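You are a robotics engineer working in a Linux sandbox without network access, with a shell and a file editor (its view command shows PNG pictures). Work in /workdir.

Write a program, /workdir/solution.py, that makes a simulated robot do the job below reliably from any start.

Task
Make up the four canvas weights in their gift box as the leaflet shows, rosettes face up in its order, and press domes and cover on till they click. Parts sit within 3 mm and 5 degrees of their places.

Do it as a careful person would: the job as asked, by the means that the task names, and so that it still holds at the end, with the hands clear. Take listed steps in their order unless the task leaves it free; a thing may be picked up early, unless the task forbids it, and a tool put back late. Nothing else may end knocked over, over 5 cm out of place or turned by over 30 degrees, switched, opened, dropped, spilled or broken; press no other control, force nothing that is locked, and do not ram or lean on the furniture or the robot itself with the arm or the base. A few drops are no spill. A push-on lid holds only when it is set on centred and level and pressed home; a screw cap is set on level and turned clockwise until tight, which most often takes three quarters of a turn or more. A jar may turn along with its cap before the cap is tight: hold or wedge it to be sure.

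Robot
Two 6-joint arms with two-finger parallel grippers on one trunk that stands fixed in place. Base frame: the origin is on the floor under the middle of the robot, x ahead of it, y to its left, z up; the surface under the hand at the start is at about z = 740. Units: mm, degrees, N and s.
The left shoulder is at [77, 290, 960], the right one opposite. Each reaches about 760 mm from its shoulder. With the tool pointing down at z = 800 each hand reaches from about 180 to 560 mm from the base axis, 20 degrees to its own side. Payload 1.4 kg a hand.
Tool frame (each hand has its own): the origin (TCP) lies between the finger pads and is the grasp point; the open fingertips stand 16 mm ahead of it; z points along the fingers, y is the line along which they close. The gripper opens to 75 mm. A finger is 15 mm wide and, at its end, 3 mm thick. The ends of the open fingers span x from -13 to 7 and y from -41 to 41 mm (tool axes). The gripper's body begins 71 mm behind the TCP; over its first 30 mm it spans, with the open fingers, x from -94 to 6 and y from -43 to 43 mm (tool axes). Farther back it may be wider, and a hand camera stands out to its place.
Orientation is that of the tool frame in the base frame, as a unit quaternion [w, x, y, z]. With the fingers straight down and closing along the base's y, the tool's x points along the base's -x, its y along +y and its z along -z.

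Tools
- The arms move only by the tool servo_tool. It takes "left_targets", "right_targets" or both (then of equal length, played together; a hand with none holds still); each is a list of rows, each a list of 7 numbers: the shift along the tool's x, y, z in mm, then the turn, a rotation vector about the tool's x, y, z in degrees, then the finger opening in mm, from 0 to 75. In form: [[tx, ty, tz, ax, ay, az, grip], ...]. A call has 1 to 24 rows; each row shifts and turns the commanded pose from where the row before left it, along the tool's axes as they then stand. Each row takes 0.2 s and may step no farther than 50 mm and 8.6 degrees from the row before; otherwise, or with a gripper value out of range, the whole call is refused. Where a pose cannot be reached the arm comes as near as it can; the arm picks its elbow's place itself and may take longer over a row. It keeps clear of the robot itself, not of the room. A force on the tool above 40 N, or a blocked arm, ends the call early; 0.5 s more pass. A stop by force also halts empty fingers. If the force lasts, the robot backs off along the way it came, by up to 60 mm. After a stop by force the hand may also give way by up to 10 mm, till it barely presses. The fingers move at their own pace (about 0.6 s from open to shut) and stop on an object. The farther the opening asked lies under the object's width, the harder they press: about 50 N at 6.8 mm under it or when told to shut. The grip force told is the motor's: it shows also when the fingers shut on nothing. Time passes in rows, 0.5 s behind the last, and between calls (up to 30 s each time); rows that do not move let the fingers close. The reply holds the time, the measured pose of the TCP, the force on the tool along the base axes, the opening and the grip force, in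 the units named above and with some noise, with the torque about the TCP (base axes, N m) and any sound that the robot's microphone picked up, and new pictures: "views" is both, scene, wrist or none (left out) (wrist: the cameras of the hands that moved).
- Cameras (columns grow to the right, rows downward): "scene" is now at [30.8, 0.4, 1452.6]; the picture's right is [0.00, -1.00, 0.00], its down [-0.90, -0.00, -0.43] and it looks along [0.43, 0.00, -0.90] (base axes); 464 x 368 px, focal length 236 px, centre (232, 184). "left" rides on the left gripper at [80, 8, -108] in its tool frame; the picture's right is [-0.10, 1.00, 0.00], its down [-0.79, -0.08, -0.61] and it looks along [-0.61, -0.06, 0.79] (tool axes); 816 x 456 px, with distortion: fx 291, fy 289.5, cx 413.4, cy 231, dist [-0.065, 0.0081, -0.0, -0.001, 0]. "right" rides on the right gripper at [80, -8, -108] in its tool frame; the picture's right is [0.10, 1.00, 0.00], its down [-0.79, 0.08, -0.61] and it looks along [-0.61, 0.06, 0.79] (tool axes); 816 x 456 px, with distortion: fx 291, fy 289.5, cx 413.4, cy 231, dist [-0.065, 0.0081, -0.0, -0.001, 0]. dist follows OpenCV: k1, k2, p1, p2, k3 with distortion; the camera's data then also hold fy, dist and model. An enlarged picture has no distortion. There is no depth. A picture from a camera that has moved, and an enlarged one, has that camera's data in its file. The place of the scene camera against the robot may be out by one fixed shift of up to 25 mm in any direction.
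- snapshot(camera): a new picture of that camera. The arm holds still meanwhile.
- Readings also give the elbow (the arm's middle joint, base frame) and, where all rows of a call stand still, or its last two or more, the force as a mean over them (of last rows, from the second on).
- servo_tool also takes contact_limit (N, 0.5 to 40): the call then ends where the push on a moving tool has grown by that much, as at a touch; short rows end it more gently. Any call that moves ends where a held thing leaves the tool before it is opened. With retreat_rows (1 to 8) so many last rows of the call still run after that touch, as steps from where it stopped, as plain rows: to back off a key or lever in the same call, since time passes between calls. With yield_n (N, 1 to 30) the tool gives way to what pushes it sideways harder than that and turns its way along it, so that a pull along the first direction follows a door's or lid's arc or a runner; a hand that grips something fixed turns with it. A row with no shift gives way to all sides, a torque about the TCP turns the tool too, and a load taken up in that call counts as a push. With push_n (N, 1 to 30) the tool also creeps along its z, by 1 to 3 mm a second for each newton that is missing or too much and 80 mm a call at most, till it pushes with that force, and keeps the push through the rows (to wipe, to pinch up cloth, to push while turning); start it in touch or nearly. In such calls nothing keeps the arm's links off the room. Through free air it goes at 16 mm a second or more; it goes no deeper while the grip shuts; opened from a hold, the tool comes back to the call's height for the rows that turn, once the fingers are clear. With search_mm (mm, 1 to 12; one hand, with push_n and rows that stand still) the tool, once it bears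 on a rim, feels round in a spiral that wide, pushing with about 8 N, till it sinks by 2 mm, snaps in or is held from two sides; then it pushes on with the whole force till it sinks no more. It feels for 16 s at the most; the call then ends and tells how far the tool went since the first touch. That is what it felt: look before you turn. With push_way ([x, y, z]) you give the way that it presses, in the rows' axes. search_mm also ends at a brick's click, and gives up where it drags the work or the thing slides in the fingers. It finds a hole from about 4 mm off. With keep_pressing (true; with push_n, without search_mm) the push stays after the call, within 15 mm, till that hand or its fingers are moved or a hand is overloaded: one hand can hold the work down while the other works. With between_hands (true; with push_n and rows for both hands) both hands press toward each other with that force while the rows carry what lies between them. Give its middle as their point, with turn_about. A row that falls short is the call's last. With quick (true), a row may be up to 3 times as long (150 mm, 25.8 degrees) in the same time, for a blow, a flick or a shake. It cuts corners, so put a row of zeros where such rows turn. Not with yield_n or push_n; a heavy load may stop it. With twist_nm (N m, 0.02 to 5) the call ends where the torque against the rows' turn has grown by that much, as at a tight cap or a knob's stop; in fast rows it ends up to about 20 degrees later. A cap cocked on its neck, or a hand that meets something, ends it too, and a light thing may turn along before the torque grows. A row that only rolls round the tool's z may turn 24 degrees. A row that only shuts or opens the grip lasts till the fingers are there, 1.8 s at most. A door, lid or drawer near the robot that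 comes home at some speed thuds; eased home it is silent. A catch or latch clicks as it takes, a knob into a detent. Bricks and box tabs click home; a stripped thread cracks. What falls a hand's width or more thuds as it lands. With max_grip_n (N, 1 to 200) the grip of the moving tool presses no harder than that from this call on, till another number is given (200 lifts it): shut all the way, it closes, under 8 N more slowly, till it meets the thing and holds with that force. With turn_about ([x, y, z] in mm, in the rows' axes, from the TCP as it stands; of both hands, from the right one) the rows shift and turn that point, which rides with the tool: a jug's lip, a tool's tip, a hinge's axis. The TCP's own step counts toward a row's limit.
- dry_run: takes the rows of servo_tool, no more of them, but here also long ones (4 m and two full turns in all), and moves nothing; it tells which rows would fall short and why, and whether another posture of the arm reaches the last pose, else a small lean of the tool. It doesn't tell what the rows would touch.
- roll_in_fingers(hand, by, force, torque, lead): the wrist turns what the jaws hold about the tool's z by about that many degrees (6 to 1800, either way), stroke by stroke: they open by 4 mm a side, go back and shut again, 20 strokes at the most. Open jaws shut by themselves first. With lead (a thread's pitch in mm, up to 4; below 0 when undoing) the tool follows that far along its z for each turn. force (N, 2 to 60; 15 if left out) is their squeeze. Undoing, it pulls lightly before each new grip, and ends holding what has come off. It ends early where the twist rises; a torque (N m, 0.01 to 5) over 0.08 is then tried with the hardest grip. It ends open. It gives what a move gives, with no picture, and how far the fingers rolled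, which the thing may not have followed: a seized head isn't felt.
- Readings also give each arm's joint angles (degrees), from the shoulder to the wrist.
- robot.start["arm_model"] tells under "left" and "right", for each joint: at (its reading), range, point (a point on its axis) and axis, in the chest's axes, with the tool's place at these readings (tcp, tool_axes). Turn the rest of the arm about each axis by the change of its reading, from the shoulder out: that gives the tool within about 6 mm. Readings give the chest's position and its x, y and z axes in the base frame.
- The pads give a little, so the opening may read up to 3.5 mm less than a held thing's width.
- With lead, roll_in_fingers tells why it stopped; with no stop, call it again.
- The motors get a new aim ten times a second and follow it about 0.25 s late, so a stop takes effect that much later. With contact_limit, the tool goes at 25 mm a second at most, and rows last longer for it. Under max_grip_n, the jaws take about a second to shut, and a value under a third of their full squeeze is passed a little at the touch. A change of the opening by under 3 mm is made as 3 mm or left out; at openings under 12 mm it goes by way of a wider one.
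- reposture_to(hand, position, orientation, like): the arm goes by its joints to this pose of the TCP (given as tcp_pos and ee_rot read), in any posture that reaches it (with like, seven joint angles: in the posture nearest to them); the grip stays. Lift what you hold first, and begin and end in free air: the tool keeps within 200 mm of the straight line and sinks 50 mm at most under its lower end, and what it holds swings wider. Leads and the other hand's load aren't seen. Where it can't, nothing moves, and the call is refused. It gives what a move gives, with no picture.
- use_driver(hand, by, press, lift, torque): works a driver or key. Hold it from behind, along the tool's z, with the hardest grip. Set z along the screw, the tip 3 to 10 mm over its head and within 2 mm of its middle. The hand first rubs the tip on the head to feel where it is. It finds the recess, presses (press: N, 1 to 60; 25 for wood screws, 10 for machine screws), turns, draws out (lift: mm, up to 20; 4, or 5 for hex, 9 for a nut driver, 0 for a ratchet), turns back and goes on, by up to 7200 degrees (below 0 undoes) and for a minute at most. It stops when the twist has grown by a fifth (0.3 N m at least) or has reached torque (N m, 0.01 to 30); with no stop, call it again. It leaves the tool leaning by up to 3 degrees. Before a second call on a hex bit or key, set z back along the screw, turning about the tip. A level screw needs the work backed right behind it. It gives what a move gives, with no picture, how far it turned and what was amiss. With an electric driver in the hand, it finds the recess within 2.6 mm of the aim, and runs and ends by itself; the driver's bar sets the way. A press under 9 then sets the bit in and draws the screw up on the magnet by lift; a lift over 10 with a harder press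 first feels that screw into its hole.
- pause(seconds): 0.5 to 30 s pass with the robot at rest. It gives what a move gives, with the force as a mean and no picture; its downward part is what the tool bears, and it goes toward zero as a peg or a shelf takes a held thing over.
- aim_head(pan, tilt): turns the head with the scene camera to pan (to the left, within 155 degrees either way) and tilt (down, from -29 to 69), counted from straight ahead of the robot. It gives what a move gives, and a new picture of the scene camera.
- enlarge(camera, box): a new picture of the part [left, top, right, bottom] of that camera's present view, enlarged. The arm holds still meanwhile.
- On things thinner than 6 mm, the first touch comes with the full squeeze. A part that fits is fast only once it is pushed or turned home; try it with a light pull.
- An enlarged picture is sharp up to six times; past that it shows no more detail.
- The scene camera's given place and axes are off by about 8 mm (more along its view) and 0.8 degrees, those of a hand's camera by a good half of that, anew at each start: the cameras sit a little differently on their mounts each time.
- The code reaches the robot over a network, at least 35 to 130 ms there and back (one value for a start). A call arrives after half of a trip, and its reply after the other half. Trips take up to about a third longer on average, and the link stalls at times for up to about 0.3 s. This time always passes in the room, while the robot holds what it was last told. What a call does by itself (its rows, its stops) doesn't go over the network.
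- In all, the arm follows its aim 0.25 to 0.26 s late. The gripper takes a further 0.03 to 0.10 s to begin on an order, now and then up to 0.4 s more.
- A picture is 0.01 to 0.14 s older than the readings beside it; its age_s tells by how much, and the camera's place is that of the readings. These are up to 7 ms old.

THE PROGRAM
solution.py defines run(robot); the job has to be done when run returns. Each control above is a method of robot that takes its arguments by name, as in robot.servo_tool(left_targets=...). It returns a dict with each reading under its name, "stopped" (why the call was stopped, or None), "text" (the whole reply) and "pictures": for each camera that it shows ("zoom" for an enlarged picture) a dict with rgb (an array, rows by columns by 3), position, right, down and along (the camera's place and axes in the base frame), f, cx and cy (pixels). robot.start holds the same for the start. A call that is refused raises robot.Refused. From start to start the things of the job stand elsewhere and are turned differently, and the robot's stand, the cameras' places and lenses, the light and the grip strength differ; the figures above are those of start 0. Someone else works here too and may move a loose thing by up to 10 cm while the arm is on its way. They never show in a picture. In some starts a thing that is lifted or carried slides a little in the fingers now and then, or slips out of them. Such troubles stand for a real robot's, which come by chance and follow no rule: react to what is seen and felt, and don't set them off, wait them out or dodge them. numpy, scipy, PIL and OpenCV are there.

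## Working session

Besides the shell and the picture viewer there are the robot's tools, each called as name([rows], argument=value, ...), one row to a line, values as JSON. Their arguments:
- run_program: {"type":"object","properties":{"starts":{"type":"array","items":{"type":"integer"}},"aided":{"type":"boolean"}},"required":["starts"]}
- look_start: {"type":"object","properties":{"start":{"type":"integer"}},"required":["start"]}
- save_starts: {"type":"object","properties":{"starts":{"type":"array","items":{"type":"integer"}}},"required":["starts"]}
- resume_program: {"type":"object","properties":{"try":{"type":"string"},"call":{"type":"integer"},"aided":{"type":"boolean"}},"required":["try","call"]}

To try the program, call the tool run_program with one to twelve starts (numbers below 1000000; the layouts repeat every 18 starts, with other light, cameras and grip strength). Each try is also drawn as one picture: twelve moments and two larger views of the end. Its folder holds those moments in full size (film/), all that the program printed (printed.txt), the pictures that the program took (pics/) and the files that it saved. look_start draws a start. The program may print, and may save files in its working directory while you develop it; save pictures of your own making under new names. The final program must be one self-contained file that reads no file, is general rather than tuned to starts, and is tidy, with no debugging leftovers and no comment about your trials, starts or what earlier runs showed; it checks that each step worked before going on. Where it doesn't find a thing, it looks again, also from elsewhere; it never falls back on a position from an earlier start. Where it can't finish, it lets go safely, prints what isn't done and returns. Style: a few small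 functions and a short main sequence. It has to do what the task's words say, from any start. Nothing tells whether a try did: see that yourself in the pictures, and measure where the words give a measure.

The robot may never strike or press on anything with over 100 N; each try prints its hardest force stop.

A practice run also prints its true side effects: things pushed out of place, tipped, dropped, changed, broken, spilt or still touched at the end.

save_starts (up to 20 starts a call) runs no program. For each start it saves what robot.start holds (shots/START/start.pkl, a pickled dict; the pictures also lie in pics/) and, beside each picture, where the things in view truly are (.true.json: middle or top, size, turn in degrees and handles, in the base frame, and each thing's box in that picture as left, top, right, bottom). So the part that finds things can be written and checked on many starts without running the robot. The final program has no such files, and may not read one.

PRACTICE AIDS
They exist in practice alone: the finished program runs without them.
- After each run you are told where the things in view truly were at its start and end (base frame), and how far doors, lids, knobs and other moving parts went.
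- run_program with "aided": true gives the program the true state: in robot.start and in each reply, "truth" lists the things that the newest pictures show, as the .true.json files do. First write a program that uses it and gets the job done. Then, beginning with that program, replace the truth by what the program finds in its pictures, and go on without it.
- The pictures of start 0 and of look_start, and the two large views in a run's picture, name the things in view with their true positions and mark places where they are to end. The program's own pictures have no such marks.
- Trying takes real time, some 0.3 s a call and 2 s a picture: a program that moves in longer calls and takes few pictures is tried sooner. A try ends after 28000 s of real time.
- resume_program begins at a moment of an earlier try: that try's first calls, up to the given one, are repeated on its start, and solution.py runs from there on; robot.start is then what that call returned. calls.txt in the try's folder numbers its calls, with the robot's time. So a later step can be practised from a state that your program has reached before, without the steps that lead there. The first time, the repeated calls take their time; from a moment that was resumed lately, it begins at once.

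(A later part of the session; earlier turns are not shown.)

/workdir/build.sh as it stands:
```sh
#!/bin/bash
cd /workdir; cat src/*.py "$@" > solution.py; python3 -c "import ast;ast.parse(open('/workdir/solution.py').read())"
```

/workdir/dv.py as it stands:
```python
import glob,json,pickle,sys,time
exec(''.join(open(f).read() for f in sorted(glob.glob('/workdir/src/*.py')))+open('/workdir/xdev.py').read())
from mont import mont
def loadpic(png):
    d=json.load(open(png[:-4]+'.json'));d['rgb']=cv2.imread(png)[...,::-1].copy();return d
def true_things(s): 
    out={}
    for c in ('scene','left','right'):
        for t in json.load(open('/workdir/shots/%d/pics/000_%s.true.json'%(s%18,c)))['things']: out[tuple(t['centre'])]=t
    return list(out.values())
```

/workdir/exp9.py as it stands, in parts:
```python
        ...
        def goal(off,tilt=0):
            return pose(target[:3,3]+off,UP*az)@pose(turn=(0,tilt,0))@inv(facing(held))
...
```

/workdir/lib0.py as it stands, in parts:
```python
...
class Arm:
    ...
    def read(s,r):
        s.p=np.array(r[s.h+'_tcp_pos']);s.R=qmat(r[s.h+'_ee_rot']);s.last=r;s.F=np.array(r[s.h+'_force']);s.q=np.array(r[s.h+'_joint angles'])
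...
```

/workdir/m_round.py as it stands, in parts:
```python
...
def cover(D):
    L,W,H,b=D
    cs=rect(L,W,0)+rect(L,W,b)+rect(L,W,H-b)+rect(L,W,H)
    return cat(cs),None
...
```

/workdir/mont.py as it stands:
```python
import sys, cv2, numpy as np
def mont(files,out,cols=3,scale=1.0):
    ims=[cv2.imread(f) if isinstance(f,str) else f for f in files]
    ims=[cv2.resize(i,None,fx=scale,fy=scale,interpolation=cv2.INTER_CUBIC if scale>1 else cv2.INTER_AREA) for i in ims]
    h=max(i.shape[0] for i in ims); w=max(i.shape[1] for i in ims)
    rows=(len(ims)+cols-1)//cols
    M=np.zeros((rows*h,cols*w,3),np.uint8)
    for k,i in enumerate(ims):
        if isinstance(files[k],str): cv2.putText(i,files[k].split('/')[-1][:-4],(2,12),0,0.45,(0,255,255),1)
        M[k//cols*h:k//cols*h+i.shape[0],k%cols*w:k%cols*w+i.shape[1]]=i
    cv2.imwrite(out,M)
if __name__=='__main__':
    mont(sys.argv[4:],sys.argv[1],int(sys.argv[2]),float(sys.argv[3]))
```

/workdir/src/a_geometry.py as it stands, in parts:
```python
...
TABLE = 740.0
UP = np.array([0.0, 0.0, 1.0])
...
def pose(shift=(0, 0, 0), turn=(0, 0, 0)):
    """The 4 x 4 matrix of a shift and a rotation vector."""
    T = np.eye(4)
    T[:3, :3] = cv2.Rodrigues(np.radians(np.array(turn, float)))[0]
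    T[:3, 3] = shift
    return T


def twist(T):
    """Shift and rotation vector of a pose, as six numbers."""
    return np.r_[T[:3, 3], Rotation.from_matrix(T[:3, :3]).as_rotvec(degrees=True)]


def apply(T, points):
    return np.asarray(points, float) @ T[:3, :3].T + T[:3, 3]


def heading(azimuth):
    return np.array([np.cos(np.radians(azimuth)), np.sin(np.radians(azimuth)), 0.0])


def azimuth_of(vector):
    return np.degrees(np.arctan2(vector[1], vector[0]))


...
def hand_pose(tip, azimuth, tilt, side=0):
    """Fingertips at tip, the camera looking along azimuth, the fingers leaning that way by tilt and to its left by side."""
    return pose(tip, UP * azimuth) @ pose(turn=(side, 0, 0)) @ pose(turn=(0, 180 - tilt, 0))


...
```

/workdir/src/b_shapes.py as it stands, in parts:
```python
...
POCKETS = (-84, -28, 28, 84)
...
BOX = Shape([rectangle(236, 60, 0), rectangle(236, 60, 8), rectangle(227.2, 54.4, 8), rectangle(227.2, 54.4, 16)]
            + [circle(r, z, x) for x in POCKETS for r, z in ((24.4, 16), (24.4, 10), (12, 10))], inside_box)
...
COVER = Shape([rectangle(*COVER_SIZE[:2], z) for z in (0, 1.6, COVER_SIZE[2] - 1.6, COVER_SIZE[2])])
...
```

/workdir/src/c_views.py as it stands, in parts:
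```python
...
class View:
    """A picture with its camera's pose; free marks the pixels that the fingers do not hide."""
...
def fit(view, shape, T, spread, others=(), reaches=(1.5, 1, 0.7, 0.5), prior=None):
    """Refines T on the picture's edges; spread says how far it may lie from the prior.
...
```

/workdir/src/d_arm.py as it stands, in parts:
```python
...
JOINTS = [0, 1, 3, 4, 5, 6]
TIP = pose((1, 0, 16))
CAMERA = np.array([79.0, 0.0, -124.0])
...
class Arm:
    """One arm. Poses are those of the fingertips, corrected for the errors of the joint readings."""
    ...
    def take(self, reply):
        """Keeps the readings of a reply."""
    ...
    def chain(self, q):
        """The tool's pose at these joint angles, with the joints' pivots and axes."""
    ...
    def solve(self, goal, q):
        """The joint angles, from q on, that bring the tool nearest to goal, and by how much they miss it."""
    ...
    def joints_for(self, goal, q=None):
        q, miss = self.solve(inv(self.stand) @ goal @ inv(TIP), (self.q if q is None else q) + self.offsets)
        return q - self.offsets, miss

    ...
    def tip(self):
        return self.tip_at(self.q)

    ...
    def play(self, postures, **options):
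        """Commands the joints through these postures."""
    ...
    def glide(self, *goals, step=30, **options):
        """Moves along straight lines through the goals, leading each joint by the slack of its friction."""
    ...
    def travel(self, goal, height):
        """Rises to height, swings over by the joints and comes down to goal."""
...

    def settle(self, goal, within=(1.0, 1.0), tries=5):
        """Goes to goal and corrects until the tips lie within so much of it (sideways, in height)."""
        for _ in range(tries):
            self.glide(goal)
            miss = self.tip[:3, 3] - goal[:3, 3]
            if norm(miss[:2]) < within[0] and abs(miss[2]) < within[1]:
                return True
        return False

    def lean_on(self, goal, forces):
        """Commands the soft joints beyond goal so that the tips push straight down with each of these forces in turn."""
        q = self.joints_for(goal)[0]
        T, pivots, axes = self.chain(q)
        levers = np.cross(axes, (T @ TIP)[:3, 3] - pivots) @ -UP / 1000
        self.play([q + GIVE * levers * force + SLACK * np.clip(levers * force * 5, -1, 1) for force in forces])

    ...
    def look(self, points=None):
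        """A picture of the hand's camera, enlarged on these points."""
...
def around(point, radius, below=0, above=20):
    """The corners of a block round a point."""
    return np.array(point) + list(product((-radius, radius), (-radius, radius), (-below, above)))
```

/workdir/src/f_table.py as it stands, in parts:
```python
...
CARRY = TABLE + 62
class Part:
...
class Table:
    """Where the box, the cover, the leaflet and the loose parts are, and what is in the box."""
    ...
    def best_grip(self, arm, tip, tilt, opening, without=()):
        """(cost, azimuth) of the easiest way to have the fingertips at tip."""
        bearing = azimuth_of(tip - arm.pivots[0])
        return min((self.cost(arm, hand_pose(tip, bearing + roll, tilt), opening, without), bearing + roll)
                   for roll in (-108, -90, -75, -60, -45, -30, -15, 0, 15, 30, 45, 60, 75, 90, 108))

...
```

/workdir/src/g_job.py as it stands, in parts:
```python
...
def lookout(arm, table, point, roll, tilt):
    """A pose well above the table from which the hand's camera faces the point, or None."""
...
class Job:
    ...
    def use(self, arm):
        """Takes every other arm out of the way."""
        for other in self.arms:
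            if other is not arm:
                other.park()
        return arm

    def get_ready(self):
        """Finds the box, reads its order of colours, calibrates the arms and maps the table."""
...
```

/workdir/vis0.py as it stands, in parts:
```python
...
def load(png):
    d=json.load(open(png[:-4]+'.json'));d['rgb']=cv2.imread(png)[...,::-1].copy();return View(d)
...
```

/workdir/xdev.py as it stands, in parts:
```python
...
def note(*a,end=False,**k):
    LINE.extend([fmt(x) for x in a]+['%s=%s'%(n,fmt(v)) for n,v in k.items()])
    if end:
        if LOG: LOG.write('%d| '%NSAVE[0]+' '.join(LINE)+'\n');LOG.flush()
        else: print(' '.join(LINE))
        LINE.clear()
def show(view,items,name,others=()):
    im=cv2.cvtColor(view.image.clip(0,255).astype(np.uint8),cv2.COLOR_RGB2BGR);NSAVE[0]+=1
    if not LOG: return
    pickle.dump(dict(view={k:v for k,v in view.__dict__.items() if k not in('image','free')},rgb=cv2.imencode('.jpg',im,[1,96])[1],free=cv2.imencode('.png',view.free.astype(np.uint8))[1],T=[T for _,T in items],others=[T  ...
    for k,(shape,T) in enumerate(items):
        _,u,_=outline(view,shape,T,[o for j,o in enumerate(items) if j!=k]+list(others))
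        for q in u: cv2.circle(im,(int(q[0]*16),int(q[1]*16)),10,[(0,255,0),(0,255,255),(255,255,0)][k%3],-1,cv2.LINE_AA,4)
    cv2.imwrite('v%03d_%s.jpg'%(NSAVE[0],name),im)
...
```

View /tmp/m.jpg

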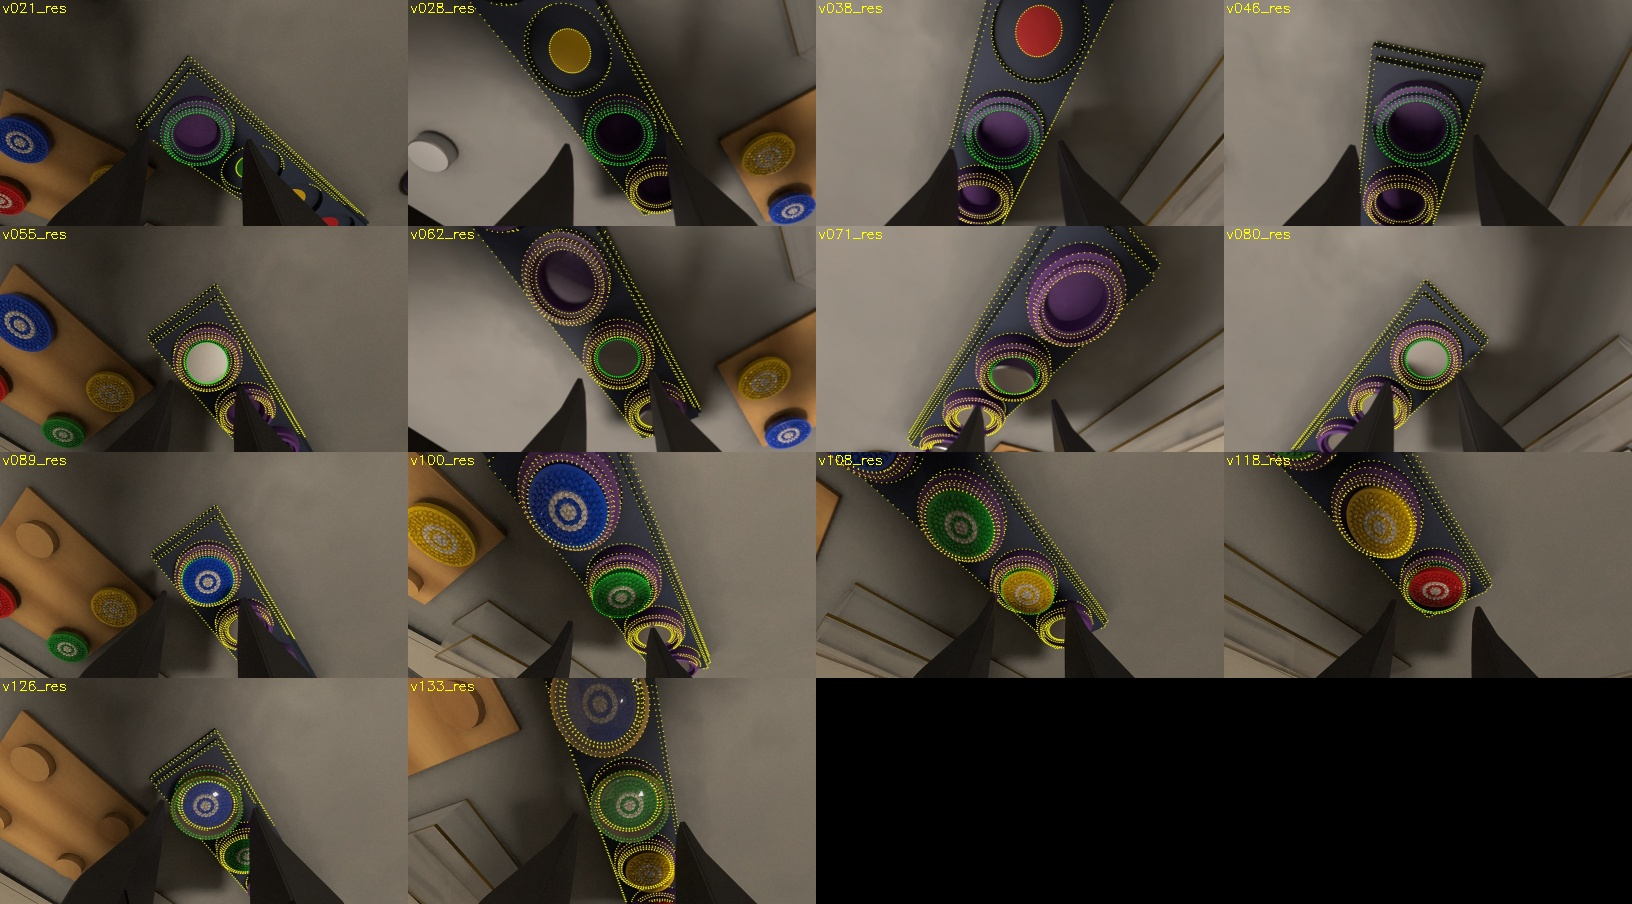

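```bash
cd /workdir
cat >> xdev.py <<'E'
class Counted:
    def __init__(s,robot,n=0): s.r=robot;s.n=n;s.start=robot.start;s.Refused=robot.Refused
    def __getattr__(s,k):
        def f(**a): s.n+=1;return getattr(s.r,k)(**a)
        return f
def checkpoint(job,label=''):
    t=job.table;n=t.robot.n
    d=dict(n=n,arms=[{k:v for k,v in a.__dict__.items() if k not in('robot','reply')} for a in job.arms],order=job.order,head=t.head.__dict__,
      table={k:v for k,v in t.__dict__.items() if k not in('robot','head','chart','loose','placed')},loose=[(p.name,p.T) for p in t.loose],placed=[(p.name,p.T) for p in t.placed])
    pickle.dump(d,open('ck%04d_%s.pkl'%(n,label),'wb'))
def restore(robot,f):
    d=pickle.load(open(f,'rb'));robot=Counted(robot,d['n']);job=Job.__new__(Job);job.arms=[];job.order=d['order'];job.robot=robot;job.held=None
    for s in d['arms']: a=Arm.__new__(Arm);a.__dict__.update(s);a.robot=robot;job.arms.append(a)
    t=job.table=Table.__new__(Table);t.__dict__.update(d['table']);t.robot=robot;t.head=View.__new__(View);t.head.__dict__.update(d['head']);t.chart=None
    t.loose=[Part(*p) for p in d['loose']];t.placed=[Part(*p) for p in d['placed']];return job
E
cat > exp15.py <<'E'
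def run(robot):
    job=Job(Counted(robot));job.get_ready();t=job.table;checkpoint(job,'ready');rng=np.random.default_rng(0);R=[]
    for a,k,tilt in ((job.arms[1],1,0),(job.arms[0],1,20)):
        job.use(a);p=(t.box@pose((POCKETS[k],0,35)))[:3,3];az=t.best_grip(a,p,tilt,50,['box'])[1];G=hand_pose(p,az,tilt);a.opening=46;a.travel(G,CARRY);B=t.box
        for i in range(45):
            q0=a.q;goal=pose(rng.normal(size=3)*[1.3,1.3,1.0])@G;qt=a.joints_for(goal)[0]
            a.glide(goal);q1=a.q
            if i%5==4: a.take(a.robot.pause(seconds=2))
            v=a.look(around(p-UP*20,52,10,35));T,sup=fit(v,BOX,B,(3,3,2,.4,.4,1),(),(3,2,1.5,1,.7,.5))
            R.append(dict(side=a.side,q0=q0,qt=qt,qc=a.solve(a.command,a.q)[0],q1=q1,q=a.q,tip=a.tip,goal=goal,box=T,sup=sup,p=p,chain=a.chain(a.q)))
    pickle.dump(R,open('servo.pkl','wb'))
E
./build.sh xdev.py exp15.py
```

```text
(no output)
```

run_program(starts=[15])

```text
start 15: the program ran to its end; ended at 272 s after 255 calls; force stops 0; side effects: none; picture: runs/022_start15/film.png
truly, at the start (base frame, mm): gift box base middle [415.0, 11.0, 748.0], turned -92.0 degrees; weight shell middle [260.0, 212.0, 750.0], turned 125.0 degrees; steel slug middle [593.0, 257.0, 746.0], turned -149.0 degrees; rosette disc middle [565.0, -161.0, 757.0], turned -87.0 degrees; weight shell middle [322.0, 121.0, 750.0], turned -41.0 degrees; steel slug middle [277.0, 41.0, 746.0], turned -21.0 degrees; rosette disc middle [492.0, -95.0, 757.0], turned -87.0 degrees; weight shell middle [283.0, -28.0, 750.0], turned 59.0 degrees; steel slug middle [403.0, 191.0, 746.0], turned -62.0 degrees; rosette disc middle [562.0, -92.0, 757.0], turned -87.0 degrees; weight shell middle [422.0, 270.0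, 750.0], turned -89.0 degrees; steel slug middle [286.0, 310.0, 746.0], turned -24.0 degrees; rosette disc middle [495.0, -165.0, 757.0], turned -87.0 degrees; gold-rimmed dome middle [456.0, -326.0, 749.0], turned -40.0 degrees; gold-rimmed dome middle [243.0, -271.0, 749.0], turned -101.0 degrees; gold-rimmed dome middle [370.0, -180.0, 749.0], turned -18.0 degrees
truly, at the end (base frame, mm): gift box base middle [415.0, 11.0, 748.0], turned -92.0 degrees; weight shell middle [260.0, 212.0, 750.0], turned 125.0 degrees; rosette disc middle [565.0, -161.0, 757.0], turned -87.0 degrees; weight shell middle [322.0, 121.0, 750.0], turned -41.0 degrees; steel slug middle [277.0, 41.0, 746.0], turned -21.0 degrees; rosette disc middle [492.0, -95.0, 757.0], turned -87.0 degrees; weight shell middle [283.0, -28.0, 750.0], turned 59.0 degrees; steel slug middle [403.0, 191.0, 746.0], turned -62.0 degrees; rosette disc middle [562.0, -92.0, 757.0], turned -87.0 degrees; weight shell middle [422.0, 270.0, 750.0], turned -89.0 degrees; steel slug middle [286.0, 310.0, 746.0], turned -24.0 degrees; rosette disc middle [495.0, -165.0, 757.0], turned -87.0 degrees; gold-rimmed dome middle [456.0, -326.0, 749.0], turned -40.0 degrees; gold-rimmed dome middle [243.0, -271.0, 749.0], turned -101.0 degrees; gold-rimmed dome middle [370.0, -180.0, 749.0], turned -18.0 degrees; gold-rimmed dome middle [370.0, -311.0, 749.0], turned -119.0 degrees
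```

```bash
cd /workdir && cat > m_servo.py <<'E'
from dv import *
R=pickle.load(open(sys.argv[1],'rb'))
np.set_printoptions(precision=2,suppress=True,linewidth=220)
for side in('right','left'):
    S=[r for r in R if r['side']==side]
    want=np.array([r['qt']-r['q0'] for r in S]);got=np.array([r['q1']-r['q0'] for r in S]);lead=np.array([r['qc']-r['q1'] for r in S]);creep=np.array([r['q']-r['q1'] for r in S])[4::5]
    print(side,'q',S[0]['q']);print('read miss sd',np.std([r['tip'][:3,3]-r['goal'][:3,3] for r in S],0),'creep',creep.std(0))
    for j in range(6):
        up,dn=got[:,j]>.06,got[:,j]<-.06
        print(j,'want sd %.2f miss sd %.2f'%(want[:,j].std(),(got-want)[:,j].std()),'lead up %.2f+-%.2f (%d) down %.2f+-%.2f (%d)'%(lead[up,j].mean(),lead[up,j].std(),up.sum(),lead[dn,j].mean(),lead[dn,j].std(),dn.sum()))
    B=S[0]['box'];P=inv(B)@np.r_[S[0]['p'],1]
    app=np.array([(r['box']@P)[:3] for r in S]);app-=app.mean(0)
    b=heading(azimuth_of(S[0]['p']-S[0]['chain'][1][0]));M=np.array([b,np.cross(UP,b),UP]);app=app@M.T
    print('apparent sd rad,tan,z',app.std(0),'sup',np.mean([r['sup'] for r in S]))
    X=np.c_[lead,np.ones(len(S))];c=np.linalg.lstsq(X,app,rcond=None)[0];print(c.T,'resid',(app-X@c).std(0))
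    if len(sys.argv)>2:
        for i in range(25): print(want[i,:3],got[i,:3],lead[i,:3],app[i])
E
python3 m_servo.py runs/022_start15/servo.pkl 1 2>&1 | grep -v -i warn
```

```text
right q [ 40.57  59.71  59.06  62.08  88.29 -27.42]
read miss sd [1.38 1.11 2.46] creep [0.06 0.12 0.16 0.11 0.03 0.04]
0 want sd 0.25 miss sd 0.10 lead up 0.42+-0.09 (23) down -0.07+-0.20 (17)
1 want sd 0.53 miss sd 0.34 lead up 0.13+-1.02 (14) down -1.24+-0.25 (19)
2 want sd 1.08 miss sd 0.44 lead up 0.82+-0.48 (24) down 0.13+-0.52 (16)
3 want sd 0.56 miss sd 0.30 lead up -0.21+-0.37 (20) down -0.42+-0.27 (20)
4 want sd 0.18 miss sd 0.15 lead up 0.24+-0.11 (20) down -0.26+-0.15 (18)
5 want sd 0.32 miss sd 0.19 lead up 0.36+-0.15 (23) down -0.25+-0.10 (19)
apparent sd rad,tan,z [0.21 1.17 0.37] sup 0.9405422952198799
[[-0.11 -0.13 -0.04 -0.02 -0.08  0.13 -0.05]
 [ 3.99  0.18  0.09 -0.16 -0.84  0.11 -0.88]
 [-0.12 -0.34  0.05  0.08 -0.32  0.26 -0.21]] resid [0.18 0.45 0.15]
[-0.05 -0.76  0.75] [-0.09  0.01  0.72] [ 0.06 -1.52  0.53] [-0.12 -0.92  0.45]
[-0.   -0.85  0.25] [-0.11 -0.25  0.23] [ 0.16 -1.35  0.52] [-0.12 -1.25  0.17]
[ 0.16  0.2  -1.28] [ 0.21  0.14 -1.46] [ 0.3   0.81 -0.33] [-0.36  0.57 -0.34]
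[ 0.02 -1.12  2.29] [-0.02 -0.52  2.73] [ 0.39 -1.35  0.06] [0.58 0.92 0.67]
[ 0.19 -0.7   0.05] [ 0.11  0.09 -0.04] [ 0.43 -1.54  0.56] [0.17 0.54 0.1 ]
[-0.14 -0.43 -0.69] [-0.35 -0.14 -0.96] [-0.14 -1.04 -0.23] [-0.14 -1.43 -0.  ]
[ 0.28  0.41 -1.14] [ 0.21  0.27 -1.33] [ 0.42  0.89 -0.31] [-0.22  0.52 -0.68]
[-0.22 -0.04  0.44] [-0.44  0.01  0.05] [-0.14  0.2   0.89] [-0.06 -1.78 -0.39]
[0.35 0.08 0.38] [ 0.35  0.53 -0.24] [0.35 0.3  1.12] [-0.05  0.65 -0.31]
[ 0.12 -1.18  1.81] [ 0.06 -0.31  1.11] [ 0.4  -1.62  1.2 ] [0.29 0.64 0.29]
[ 0.07 -0.67  0.22] [ 0.04 -0.08  0.16] [ 0.38 -1.35  0.56] [0.31 0.59 0.21]
[-0.08 -0.08 -1.05] [-0.31  0.02 -1.17] [ 0.15 -0.85 -0.39] [-0.12 -1.39 -0.22]
[ 0.31 -0.57  0.91] [ 0.28 -0.23  0.94] [ 0.38 -1.08  0.47] [ 0.17  1.16 -0.23]
[-0.31 -0.04 -0.75] [-0.44  0.01 -1.83] [-0.23 -0.8   0.58] [ 0.28 -1.8   0.12]
[0.38 0.51 0.28] [ 0.36  0.66 -0.18] [0.36 0.6  0.96] [-0.09  0.62 -0.49]
[ 0.24 -0.71  1.04] [ 0.1  -0.26  0.1 ] [ 0.49 -1.19  1.44] [ 0.07  0.87 -0.02]
[-0.09  0.27 -0.06] [-0.33  0.29 -0.28] [0.09 0.73 0.23] [-0.19 -1.35 -0.48]
[ 0.39 -1.25  2.52] [ 0.27 -0.34  1.33] [ 0.47 -1.66  1.69] [0.22 0.35 0.37]
[ 0.18 -0.81  1.06] [ 0.08 -0.25  0.77] [ 0.45 -1.32  0.79] [0.   0.97 0.41]
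[-0.28 -0.3   0.03] [-0.49  0.03 -0.04] [-0.14 -1.08  0.57] [-0.01 -1.76  0.17]
[ 0.37 -0.83  0.51] [ 0.29 -0.3   0.02] [ 0.43 -1.27  0.99] [-0.08  0.55  0.36]
[ 0.26 -0.02 -0.02] [ 0.17 -0.03  0.22] [ 0.44 -0.74  0.13] [0.24 1.11 0.14]
[-0.    0.8  -1.96] [ 0.05  0.58 -1.96] [ 0.3   0.97 -0.5 ] [-0.06  0.96 -0.53]
[ 0.18 -1.19  2.72] [ 0.09 -0.35  2.4 ] [ 0.44 -1.59  0.82] [0.13 1.22 0.45]
[-0.3  -0.17 -1.23] [-0.63  0.17 -1.45] [-0.03 -1.09 -0.28] [-0.15 -1.84 -0.11]
left q [42.16 44.37 86.98 28.29 90.86 -1.16]
read miss sd [1.08 1.27 1.42] creep [0.03 0.05 0.11 0.11 0.04 0.05]
0 want sd 0.28 miss sd 0.12 lead up 0.37+-0.14 (21) down -0.13+-0.21 (18)
1 want sd 0.49 miss sd 0.25 lead up 0.79+-0.21 (17) down -0.93+-0.38 (19)
2 want sd 0.82 miss sd 0.37 lead up 0.36+-0.41 (17) down -0.75+-0.37 (23)
3 want sd 0.46 miss sd 0.24 lead up 0.32+-0.23 (18) down -0.14+-0.33 (17)
4 want sd 0.21 miss sd 0.16 lead up 0.34+-0.11 (22) down -0.03+-0.28 (20)
5 want sd 0.34 miss sd 0.19 lead up 0.33+-0.14 (22) down -0.22+-0.16 (21)
apparent sd rad,tan,z [0.4  1.16 0.45] sup 0.8883952662119954
[[ 0.57 -0.19 -0.41 -0.12 -0.48  0.   -0.14]
 [-3.97  0.06 -0.35 -0.79  0.75  0.22  0.43]
 [-0.2  -0.41 -0.02 -0.1   0.08  0.27 -0.04]] resid [0.35 0.46 0.24]
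[-0.1  -0.04 -0.51] [-0.34 -0.1   0.04] [ 0.    0.35 -1.05] [-0.18  1.85 -0.1 ]
[ 0.64 -0.47  0.63] [ 0.43 -0.47  1.29] [ 0.55 -0.76 -0.16] [ 0.05 -1.12  0.14]
[-0.    0.67 -1.91] [ 0.04  0.22 -1.2 ] [ 0.29  1.2  -1.2 ] [-0.06 -1.17 -0.82]
[ 0.06  0.8  -0.76] [ 0.03  0.74 -0.56] [ 0.39  0.81 -0.71] [-0.09 -1.13 -0.43]
[ 0.13 -0.27 -0.37] [ 0.31 -0.16 -0.03] [ 0.18 -0.86 -0.85] [ 0.3  -1.05  0.47]
[-0.27 -0.09  0.22] [-0.27 -0.21  0.68] [-0.35 -0.63  0.04] [0.18 1.47 0.13]
[ 0.04  0.16 -0.38] [ 0.02  0.13 -0.06] [-0.08  0.78 -0.82] [ 0.08  1.17 -0.47]
[-0.05  0.17 -0.65] [-0.02  0.17 -0.17] [-0.39  0.75 -0.98] [-0.19  1.52 -0.75]
[ 0.19 -0.71  0.6 ] [ 0.3  -0.28  1.03] [ 0.24 -1.19  0.07] [ 0.21 -1.27  0.58]
[-0.23 -0.18 -1.45] [-0.36 -0.05 -0.97] [-0.22 -0.88 -0.98] [-0.    1.59  0.19]
[ 0.11  0.26 -0.28] [ 0.19  0.12 -0.  ] [ 0.27  0.89 -0.78] [ 0.03 -1.11 -0.16]
[-0.37  0.05 -0.77] [-0.42 -0.01 -0.07] [-0.3   0.81 -1.2 ] [-0.07  1.63 -0.2 ]
[ 0.22 -0.18 -0.09] [ 0.3  -0.14 -0.05] [ 0.28 -0.79 -0.54] [ 0.18 -0.94  0.39]
[-0.    0.45 -0.47] [-0.11  0.23 -0.41] [ 0.36  0.98 -0.56] [-0.06 -0.18 -0.32]
[ 0.27  0.49 -0.87] [ 0.2   0.33 -0.4 ] [ 0.42  0.91 -0.98] [-0.07 -1.02 -0.36]
[ 0.08 -0.35  0.25] [ 0.03 -0.18  0.5 ] [ 0.4  -0.92  0.25] [ 0.18 -1.07  0.78]
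[-0.02 -0.27 -0.05] [-0.13 -0.08  0.15] [ 0.32 -0.94 -0.36] [ 0.32 -0.25  0.35]
[-0.09 -0.54  0.5 ] [-0.22 -0.24  0.17] [-0.05 -1.05  0.83] [-0.03  1.33  0.01]
[ 0.54  0.47 -0.65] [ 0.51  0.2  -0.15] [ 0.38  1.02 -0.99] [-0.08 -0.95 -0.37]
[-0.38  0.12 -0.48] [-0.36  0.1  -0.37] [-0.37  0.77 -0.61] [-0.01  1.6  -0.24]
[ 0.11  0.35 -0.6 ] [ 0.2   0.78 -1.16] [0.23 0.32 0.06] [ 0.28  0.11 -0.17]
[-0.08 -1.15  1.91] [-0.25 -0.28  1.13] [-0.05 -1.62  1.28] [-1.89 -0.18  1.39]
[ 0.45 -0.66  0.03] [ 0.41 -0.24  0.21] [ 0.4  -1.17  0.32] [-0.12 -0.86  0.08]
[-0.25 -0.29 -0.27] [-0.35 -0.11 -0.3 ] [-0.25 -0.93 -0.47] [0.32 1.49 0.2 ]
[ 0.33 -0.72  0.69] [ 0.35 -0.42  0.71] [ 0.33 -1.05  0.48] [ 0.2  -1.22  0.47]
```

```bash
cd /workdir && ls runs/022_start15/*.pkl | grep ck; python3 - <<'E'
s=open('src/d_arm.py').read()
s=s.replace('''    def lean_on(self''','''    def nudge(self, point, shift):
        """Shifts a point of the hand sideways by the wrist alone, which is far finer than the whole arm."""
        T, pivots, axes = self.chain(self.q + self.offsets)
        slopes = np.radians(np.cross(axes, point - pivots))[WRIST, :2]
        turn = np.linalg.solve(slopes.T, shift[:2])
        first = self.solve(self.command, self.q)[0]
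        last, lead = first.copy(), (first - self.q)[WRIST]
        last[WRIST] += turn + np.where(turn * lead < 0, np.sign(turn) * DEV["rev"] - lead, 0) * (abs(turn) > 0.08)
        self.play(np.linspace(first, last, DEV["rows"] + 1)[1:])

    def lean_on(self''')
s=s.replace("TIP = pose","WRIST = [3, 4]\nTIP = pose")
open('src/d_arm.py','w').write(s)
E
cat > exp16.py <<'E'
import glob
def run(robot):
    job=restore(robot,glob.glob('/workdir/runs/022_start15/ck*ready.pkl')[0]);t=job.table;rng=np.random.default_rng(0);R=[]
    for a,k,tilt in ((job.arms[1],1,0),(job.arms[0],1,20)):
        job.use(a);p=(t.box@pose((POCKETS[k],0,35)))[:3,3];az=t.best_grip(a,p,tilt,50,['box'])[1];G=hand_pose(p,az,tilt);a.opening=46;a.travel(G,CARRY);B=t.box
        for i in range(50):
            DEV['rev']=.15;DEV['rows']=1 if i<25 else 4
            q0=a.q;goal=pose(rng.normal(size=3)*[1.3,1.3,0])@G;sh=goal[:3,3]-a.tip[:3,3];t0=a.tip
            a.nudge(a.tip[:3,3],sh);q1=a.q
            v=a.look(around(p-UP*20,52,10,35));T,sup=fit(v,BOX,B,(3,3,2,.4,.4,1),(),(3,2,1.5,1,.7,.5))
            R.append(dict(side=a.side,q0=q0,sh=sh,t0=t0,qc=a.solve(a.command,a.q)[0],q1=q1,q=a.q,tip=a.tip,goal=goal,box=T,sup=sup,p=p,chain=a.chain(a.q)))
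    pickle.dump(R,open('servo.pkl','wb'))
E
./build.sh xdev.py exp16.py; tail -3 runs/022_start15/calls.txt | cut -c1-150; sed -n '60,64p' runs/022_start15/calls.txt | cut -c1-120
```

```text
runs/022_start15/ck0051_ready.pkl
253 269.5 s servo_tool
254 272.1 s pause
255 272.2 s enlarge
60 118.6 s servo_tool
61 118.7 s enlarge
62 119.6 s servo_tool
63 122.2 s pause
64 122.4 s enlarge
```

```bash
cd /workdir && sed -n '1,3p;47,56p' runs/022_start15/calls.txt | cut -c1-120
```

```text
1 1.1 s aim_head
2 6.4 s servo_tool
3 11.1 s servo_tool
47 90.0 s enlarge
48 90.2 s enlarge
49 90.3 s enlarge
50 90.4 s enlarge
51 90.5 s enlarge
52 110.5 s servo_tool
53 114.8 s servo_tool
54 115.6 s servo_tool
55 115.7 s enlarge
56 116.6 s servo_tool
```

resume_program(try="022_start15", call=51)

```text
start 15: the program ran to its end; ended at 254 s after 206 calls; force stops 0; side effects: none; picture: runs/023_start15/film.png
truly, at the start (base frame, mm): gift box base middle [415.0, 11.0, 748.0], turned -92.0 degrees; weight shell middle [260.0, 212.0, 750.0], turned 125.0 degrees; steel slug middle [593.0, 257.0, 746.0], turned -149.0 degrees; rosette disc middle [565.0, -161.0, 757.0], turned -87.0 degrees; weight shell middle [322.0, 121.0, 750.0], turned -41.0 degrees; steel slug middle [277.0, 41.0, 746.0], turned -21.0 degrees; rosette disc middle [492.0, -95.0, 757.0], turned -87.0 degrees; weight shell middle [283.0, -28.0, 750.0], turned 59.0 degrees; steel slug middle [403.0, 191.0, 746.0], turned -62.0 degrees; rosette disc middle [562.0, -92.0, 757.0], turned -87.0 degrees; weight shell middle [422.0, 270.0, 750.0], turned -89.0 degrees; steel slug middle [286.0, 310.0, 746.0], turned -24.0 degrees; rosette disc middle [495.0, -165.0, 757.0], turned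 -87.0 degrees; gold-rimmed dome middle [456.0, -326.0, 749.0], turned -40.0 degrees; gold-rimmed dome middle [243.0, -271.0, 749.0], turned -101.0 degrees; gold-rimmed dome middle [370.0, -180.0, 749.0], turned -18.0 degrees
truly, at the end (base frame, mm): gift box base middle [415.0, 11.0, 748.0], turned -92.0 degrees; weight shell middle [260.0, 212.0, 750.0], turned 125.0 degrees; rosette disc middle [565.0, -161.0, 757.0], turned -87.0 degrees; weight shell middle [322.0, 121.0, 750.0], turned -41.0 degrees; steel slug middle [277.0, 41.0, 746.0], turned -21.0 degrees; rosette disc middle [492.0, -95.0, 757.0], turned -87.0 degrees; weight shell middle [283.0, -28.0, 750.0], turned 59.0 degrees; steel slug middle [403.0, 191.0, 746.0], turned -62.0 degrees; rosette disc middle [562.0, -92.0, 757.0], turned -87.0 degrees; weight shell middle [422.0, 270.0, 750.0], turned -89.0 degrees; steel slug middle [286.0, 310.0, 746.0], turned -24.0 degrees; rosette disc middle [495.0, -165.0, 757.0], turned -87.0 degrees; gold-rimmed dome middle [456.0, -326.0, 749.0], turned -40.0 degrees; gold-rimmed dome middle [243.0, -271.0, 749.0], turned -101.0 degrees; gold-rimmed dome middle [370.0, -180.0, 749.0], turned -18.0 degrees; gold-rimmed dome middle [370.0, -311.0, 749.0], turned -119.0 degrees
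```

```bash
cd /workdir && cat > m_servo2.py <<'E'
from dv import *
R=pickle.load(open(sys.argv[1],'rb'))
np.set_printoptions(precision=2,suppress=True,linewidth=220)
for side in('right','left'):
    S=[r for r in R if r['side']==side];B=S[0]['box'];P=inv(B)@np.r_[S[0]['p'],1]
    true=np.array([r['tip'][:3,3]-(r['box']@P)[:3] for r in S]);got=np.diff(true,axis=0);want=np.array([r['sh'] for r in S])[1:];rd=np.array([r['tip'][:3,3]-r['t0'][:3,3] for r in S])[1:]
    for sl in (slice(0,24),slice(24,None)):
        print(side,'want',want[sl].std(0),'true miss',(got-want*[1,1,0])[sl].std(0),'read miss',(rd-want*[1,1,0])[sl].std(0),'gain',(got*want)[sl,:2].sum(0)/(want**2)[sl,:2].sum(0),'dq',np.std([r['q']-r['q0'] for r in S[1:][sl]],0))
    for i in range(26,38): print(want[i,:2],got[i],(S[i+1]['q']-S[i+1]['q0'])[3:5],(S[i+1]['qc']-S[i+1]['q'])[3:5])
E
python3 m_servo2.py runs/023_start15/servo.pkl
```

```text
right want [2.66 1.29 0.74] true miss [1.12 0.68 0.62] read miss [1.05 0.74 0.54] gain [0.82 0.81] dq [0.09 0.12 0.25 0.5  0.57 0.05]
right want [1.99 1.65 0.99] true miss [1.03 0.94 0.91] read miss [0.95 0.8  0.86] gain [0.77 0.55] dq [0.05 0.07 0.24 0.53 0.49 0.07]
[ 1.32 -1.47] [ 1.94 -0.34 -0.39] [-0.53  0.51] [-0.42  0.28]
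[-1.69  0.18] [-2.44 -0.51  1.32] [ 0.87 -0.31] [-0.45 -0.24]
[ 4.24 -0.89] [ 1.82 -1.14 -0.55] [-0.37  0.84] [-0.68  0.42]
[-0.01  3.38] [ 1.47  2.44 -0.79] [-0.76 -0.62] [-0.41 -0.36]
[-1.72 -1.07] [-2.93 -1.31 -1.35] [ 0.36 -0.19] [ 0.25 -0.27]
[ 2.63 -0.77] [ 1.73  0.28 -0.08] [-0.34  0.39] [-0.15  0.5 ]
[-1.76  0.36] [-1.44  0.4   1.9 ] [ 0.8  -0.39] [-0.4  -0.21]
[ 2.19 -2.33] [ 2.4  -1.93  0.93] [-0.2   1.06] [-0.22  0.12]
[-2.09  0.22] [-2.33 -1.65  0.37] [ 0.93 -0.21] [-0.45 -0.44]
[-0.85  3.23] [-1.29  1.99 -0.5 ] [-0.11 -0.8 ] [-0.68 -0.61]
[3.73 0.25] [2.81 1.08 1.02] [-0.35  0.65] [-1.01  0.23]
[ 0.74 -1.02] [ 1.13 -0.56 -0.33] [-0.34  0.25] [-0.65  0.38]
left want [2.29 1.87 0.75] true miss [0.86 1.18 0.59] read miss [0.73 1.04 0.63] gain [0.84 0.73] dq [0.05 0.05 0.1  0.49 0.47 0.07]
left want [2.23 2.28 0.38] true miss [0.96 1.26 0.5 ] read miss [0.83 1.03 0.46] gain [0.79 0.61] dq [0.07 0.07 0.17 0.4  0.58 0.06]
[-1.73  1.37] [-1.53 -0.21 -0.4 ] [ 0.32 -0.5 ] [ 0.33 -0.05]
[ 0.01 -1.79] [-0.22 -1.62 -0.05] [-0.6  -0.06] [ 0.17 -0.4 ]
[ 0.64 -2.52] [ 0.46 -2.05  0.21] [-0.24 -0.5 ] [-0.41 -0.35]
[2.92 2.93] [2.35 0.97 0.42] [-0.34  0.85] [-0.09  0.61]
[-2.04  4.37] [-1.07  3.49 -0.94] [0.62 0.6 ] [0.55 0.59]
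[-0.89  1.55] [-0.47  0.8   0.03] [0.19 0.2 ] [0.74 0.56]
[-1.38 -2.29] [-2.2  -1.16 -0.33] [ 0.12 -1.07] [-0.4   0.09]
[ 3.84 -1.87] [ 2.11 -2.74  0.86] [-0.6   0.15] [-0.71  0.32]
[1.2  0.87] [ 3.13 -1.54  0.37] [-0.37  0.32] [-0.4   0.46]
[-3.87  6.23] [-2.33  4.89 -0.26] [1.01 0.75] [0.75 0.33]
[-0.92 -2.95] [-0.04 -1.89  0.14] [-0.18 -0.63] [-0.28 -0.4 ]
[0.15 1.8 ] [-0.68  0.51 -0.44] [-0.06  0.32] [0.46 0.28]
```

```bash
cd /workdir && python3 - <<'E'
s=open('src/d_arm.py').read()
a=s.index("    def settle(self"); b=s.index("    def lean_on(self")
s=s[:a]+'''    def settle(self, goal, within=(1.0, 1.0), point=(0, 0, 0)):
        """Goes to goal until this point of the hand lies within so much of its place (sideways, in height)."""
        for attempt in range(16):
            miss = apply(goal, point) - apply(self.tip, point)
            if norm(miss[:2]) < within[0] and abs(miss[2]) < within[1]:
                DEV["it"] = attempt  #D
                return True
            if norm(miss) > 5:
                self.glide(goal, step=8)
            else:
                self.nudge(apply(self.tip, point), miss * [1, 1, abs(miss[2]) > within[1] / 2])
        DEV["it"] = 16  #D
        return False

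    def nudge(self, point, shift):
        """Shifts a point of the hand a little by elbow and wrist alone, which have less play than the shoulder."""
        _, pivots, axes = self.chain(self.q + self.offsets)
        first = self.solve(self.command, self.q)[0]
        last = first.copy()
        last[2:5] += np.linalg.solve(np.radians(np.cross(axes, point - pivots))[2:5].T, shift)
        self.play([(first + last) / 2, last])

'''+s[b:]
s=s.replace("WRIST = [3, 4]\n","")
open('src/d_arm.py','w').write(s)
E
cat > exp16.py <<'E'
import glob
def run(robot):
    job=restore(robot,glob.glob('/workdir/runs/022_start15/ck*ready.pkl')[0]);t=job.table;rng=np.random.default_rng(0);R=[]
    for a,k,tilt in ((job.arms[1],1,0),(job.arms[0],1,20),(job.arms[1],3,30)):
        job.use(a);p=(t.box@pose((POCKETS[k],0,35)))[:3,3];az=t.best_grip(a,p,tilt,50,['box'])[1];G=hand_pose(p,az,tilt);a.opening=46;a.travel(G,CARRY);B=t.box
        for i in range(8):
            a.glide(pose(rng.normal(size=3)*[2,2,0]+UP*16)@G);goal=G
            for j in range(3):
                a.settle(goal,(.4,1.0));its=DEV['it']
                v=a.look(around(p-UP*20,52,10,35));T,sup=fit(v,BOX,B,(3,3,2,.4,.4,1),(),(3,2,1.5,1,.7,.5));goal=pose(apply(T@inv(B),p)-p)@G
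                note(its,a.tip[:3,3]-goal[:3,3])
            note(lean=twist(inv(G)@a.tip)[3:],end=True)
E
./build.sh xdev.py exp16.py
```

```text
(no output)
```

resume_program(try="022_start15", call=51)

```text
start 15: the program ran to its end; ended at 701 s after 620 calls; force stops 0; side effects: none; picture: runs/024_start15/film.png
truly, at the start (base frame, mm): gift box base middle [415.0, 11.0, 748.0], turned -92.0 degrees; weight shell middle [260.0, 212.0, 750.0], turned 125.0 degrees; steel slug middle [593.0, 257.0, 746.0], turned -149.0 degrees; rosette disc middle [565.0, -161.0, 757.0], turned -87.0 degrees; weight shell middle [322.0, 121.0, 750.0], turned -41.0 degrees; steel slug middle [277.0, 41.0, 746.0], turned -21.0 degrees; rosette disc middle [492.0, -95.0, 757.0], turned -87.0 degrees; weight shell middle [283.0, -28.0, 750.0], turned 59.0 degrees; steel slug middle [403.0, 191.0, 746.0], turned -62.0 degrees; rosette disc middle [562.0, -92.0, 757.0], turned -87.0 degrees; weight shell middle [422.0, 270.0, 750.0], turned -89.0 degrees; steel slug middle [286.0, 310.0, 746.0], turned -24.0 degrees; rosette disc middle [495.0, -165.0, 757.0], turned -87.0 degrees; gold-rimmed dome middle [456.0, -326.0, 749.0], turned -40.0 degrees; gold-rimmed dome middle [243.0, -271.0, 749.0], turned -101.0 degrees; gold-rimmed dome middle [370.0, -180.0, 749.0], turned -18.0 degrees
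truly, at the end (base frame, mm): gift box base middle [415.0, 11.0, 748.0], turned -92.0 degrees; weight shell middle [260.0, 212.0, 750.0], turned 125.0 degrees; steel slug middle [593.0, 257.0, 746.0], turned -149.0 degrees; weight shell middle [322.0, 121.0, 750.0], turned -41.0 degrees; steel slug middle [277.0, 41.0, 746.0], turned -21.0 degrees; weight shell middle [283.0, -28.0, 750.0], turned 59.0 degrees; steel slug middle [403.0, 191.0, 746.0], turned -62.0 degrees; weight shell middle [422.0, 270.0, 750.0], turned -89.0 degrees; steel slug middle [286.0, 310.0, 746.0], turned -24.0 degrees; gold-rimmed dome middle [243.0, -271.0, 749.0], turned -101.0 degrees; box cover middle [557.0, 75.0, 760.0], turned -88.0 degrees; leaflet middle [730.0, -79.0, 873.0], turned -94.0 degrees
```

```bash
cd /workdir; cat $(ls -d runs/* | tail -1)/log.txt
```

```text
0| 9 [-0.1 -0.3 -1.7] 9 [-1.0 1.2 -1.0] 15 [-0.1 -0.0 -0.3] lean=[-0.6 0.0 0.5]
0| 9 [-0.3 -0.6 -2.0] 16 [-0.9 -1.1 -2.2] 3 [-0.8 0.0 -0.7] lean=[-0.0 -0.0 -0.1]
0| 16 [-0.2 0.6 -0.7] 7 [-0.3 -0.1 0.1] 0 [-0.3 -0.1 0.1] lean=[0.0 0.1 -0.2]
0| 9 [0.2 -0.0 -1.6] 1 [0.2 -0.0 -0.6] 0 [0.2 -0.0 -0.6] lean=[-0.1 0.1 0.1]
0| 16 [-0.4 -2.4 -2.4] 13 [-0.7 0.4 0.5] 6 [-0.1 -0.2 -0.3] lean=[-0.1 0.2 0.1]
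0| 8 [0.1 0.1 -1.0] 0 [-0.0 0.1 -0.9] 0 [-0.0 0.1 -0.9] lean=[-0.1 0.3 0.3]
0| 16 [0.4 -0.7 -1.9] 6 [0.2 -0.0 0.8] 0 [0.0 -0.1 0.8] lean=[-0.1 0.1 0.1]
0| 11 [0.4 -0.2 -1.4] 11 [0.2 0.1 1.0] 3 [-0.3 -0.0 -1.3] lean=[0.0 0.1 -0.2]
0| 11 [-0.2 0.9 -0.3] 16 [0.2 -0.3 -0.1] 0 [0.2 -0.3 -0.1] lean=[-0.6 0.3 -0.3]
0| 14 [-1.2 -0.8 -1.0] 1 [-0.7 -0.1 -0.7] 5 [0.4 -0.2 0.2] lean=[0.3 0.2 0.2]
0| 8 [-2.0 -0.8 0.1] 2 [-0.0 -0.1 0.2] 0 [-0.0 -0.1 0.2] lean=[0.3 0.2 0.1]
0| 13 [-0.7 0.6 -0.6] 13 [-0.3 0.4 0.6] 5 [0.1 -0.3 -0.2] lean=[-0.4 0.2 0.7]
0| 13 [-1.5 -0.5 -1.4] 16 [-0.2 0.4 -0.2] 1 [-0.3 0.3 -0.1] lean=[0.3 -0.0 -0.2]
0| 10 [-0.4 0.9 -1.0] 16 [-1.6 0.2 -0.6] 2 [-0.3 0.5 0.1] lean=[0.0 0.6 0.3]
0| 6 [-0.7 0.8 -1.9] 1 [-0.1 0.1 0.1] 0 [-0.1 0.1 -0.0] lean=[0.3 0.4 0.2]
0| 5 [-0.0 0.8 -1.3] 3 [0.2 0.3 0.5] 0 [0.2 0.3 0.5] lean=[-0.2 0.2 -0.1]
0| 5 [0.9 -1.4 -1.0] 2 [-0.0 -0.3 -1.1] 1 [-0.1 -0.4 -1.0] lean=[0.1 0.3 -0.0]
0| 7 [-0.1 0.0 0.4] 0 [-0.0 0.0 0.3] 0 [-0.0 0.0 0.3] lean=[0.1 0.6 -0.5]
0| 6 [0.4 -1.3 -0.7] 2 [0.7 -0.8 -0.3] 11 [-0.6 0.6 0.2] lean=[-0.2 0.5 0.2]
0| 13 [1.3 -1.5 -0.0] 6 [-0.4 0.4 0.8] 11 [0.6 -0.5 -1.1] lean=[0.1 1.1 -0.1]
0| 7 [1.2 -1.5 0.4] 13 [-0.4 0.6 -0.0] 8 [-0.5 -0.2 -0.8] lean=[-0.0 1.1 0.1]
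0| 12 [0.9 -1.1 -0.4] 13 [-0.0 0.4 0.2] 3 [-0.1 -0.4 0.2] lean=[0.2 0.4 -0.2]
0| 16 [1.6 -0.4 0.8] 16 [0.2 1.8 1.6] 6 [-0.1 0.4 0.9] lean=[0.1 0.3 0.1]
0| 6 [-0.3 0.3 0.4] 1 [-0.3 0.5 0.3] 4 [-0.1 0.3 0.4] lean=[-0.7 0.8 -0.3]
```

```bash
cd /workdir
cat > exp17.py <<'E'
import glob
def run(robot):
    job=restore(robot,glob.glob('/workdir/runs/022_start15/ck*ready.pkl')[0]);t=job.table;seen={}
    for a in job.arms:
        job.use(a)
        for dx,roll,tilt in ((0,0,10),(0,40,0),(0,-40,0),(0,0,25),(80,0,15),(-80,0,15)):
            G=lookout(a,t,apply(t.cover,(dx,0,0)),roll,tilt)
            if G is not None:
                a.travel(G,TABLE+75);v=a.look(apply(t.cover,list(product((-135,135),(-50,50),(0,40)))));show(v,[(COVER,t.cover)],'cover')
                for x in a.robot.snapshot(camera=a.side).get('truth',{'things':[]}) or []:
                    seen[str(x)[:40]]=x
    for x in seen.values():
        if 'cover' in str(x) or 'leaf' in str(x) or 'stand' in str(x): note(str(x)[:149],str(x)[149:298],str(x)[298:],end=True)
    note(t.cover[:3,3],azimuth_of(t.cover[:3,0]),t.box[:3,3],end=True)
E
./build.sh xdev.py exp17.py
```

```text
(no output)
```

resume_program(try="022_start15", call=51, aided=true)

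```text
start 15: the program ran to its end; ended at 126 s after 22 calls; force stops 0; side effects: none; picture: runs/025_start15/film.png
truly, at the start (base frame, mm): gift box base middle [415.0, 11.0, 748.0], turned -92.0 degrees; weight shell middle [260.0, 212.0, 750.0], turned 125.0 degrees; steel slug middle [593.0, 257.0, 746.0], turned -149.0 degrees; rosette disc middle [565.0, -161.0, 757.0], turned -87.0 degrees; weight shell middle [322.0, 121.0, 750.0], turned -41.0 degrees; steel slug middle [277.0, 41.0, 746.0], turned -21.0 degrees; rosette disc middle [492.0, -95.0, 757.0], turned -87.0 degrees; weight shell middle [283.0, -28.0, 750.0], turned 59.0 degrees; steel slug middle [403.0, 191.0, 746.0], turned -62.0 degrees; rosette disc middle [562.0, -92.0, 757.0], turned -87.0 degrees; weight shell middle [422.0, 270.0, 750.0], turned -89.0 degrees; steel slug middle [286.0, 310.0, 746.0], turned -24.0 degrees; rosette disc middle [495.0, -165.0, 757.0], turned -87.0 degrees; gold-rimmed dome middle [456.0, -326.0, 749.0], turned -40.0 degrees; gold-rimmed dome middle [243.0, -271.0, 749.0], turned -101.0 degrees; gold-rimmed dome middle [370.0, -180.0, 749.0], turned -18.0 degrees
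truly, at the end (base frame, mm): gift box base middle [415.0, 11.0, 748.0], turned -92.0 degrees; weight shell middle [260.0, 212.0, 750.0], turned 125.0 degrees; steel slug middle [593.0, 257.0, 746.0], turned -149.0 degrees; rosette disc middle [565.0, -161.0, 757.0], turned -87.0 degrees; weight shell middle [322.0, 121.0, 750.0], turned -41.0 degrees; steel slug middle [277.0, 41.0, 746.0], turned -21.0 degrees; rosette disc middle [492.0, -95.0, 757.0], turned -87.0 degrees; weight shell middle [283.0, -28.0, 750.0], turned 59.0 degrees; steel slug middle [403.0, 191.0, 746.0], turned -62.0 degrees; rosette disc middle [562.0, -92.0, 757.0], turned -87.0 degrees; weight shell middle [422.0, 270.0, 750.0], turned -89.0 degrees; steel slug middle [286.0, 310.0, 746.0], turned -24.0 degrees; rosette disc middle [495.0, -165.0, 757.0], turned -87.0 degrees; gold-rimmed dome middle [456.0, -326.0, 749.0], turned -40.0 degrees; gold-rimmed dome middle [243.0, -271.0, 749.0], turned -101.0 degrees; gold-rimmed dome middle [370.0, -180.0, 749.0], turned -18.0 degrees
```

```bash
cd /workdir && R=$(ls -d runs/* | tail -1); cat $R/log.txt | cut -c1-400 | head; ls $R | head -40
```

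```text
6| [550.0 62.0 740.0] 90.00 [406.0 1.0 740.0]
calls.txt
film
film.png
log.txt
pics
printed.txt
solution.py
v001_cover.jpg
v001_cover.pkl
v002_cover.jpg
v002_cover.pkl
v003_cover.jpg
v003_cover.pkl
v004_cover.jpg
v004_cover.pkl
v005_cover.jpg
v005_cover.pkl
v006_cover.jpg
v006_cover.pkl
```

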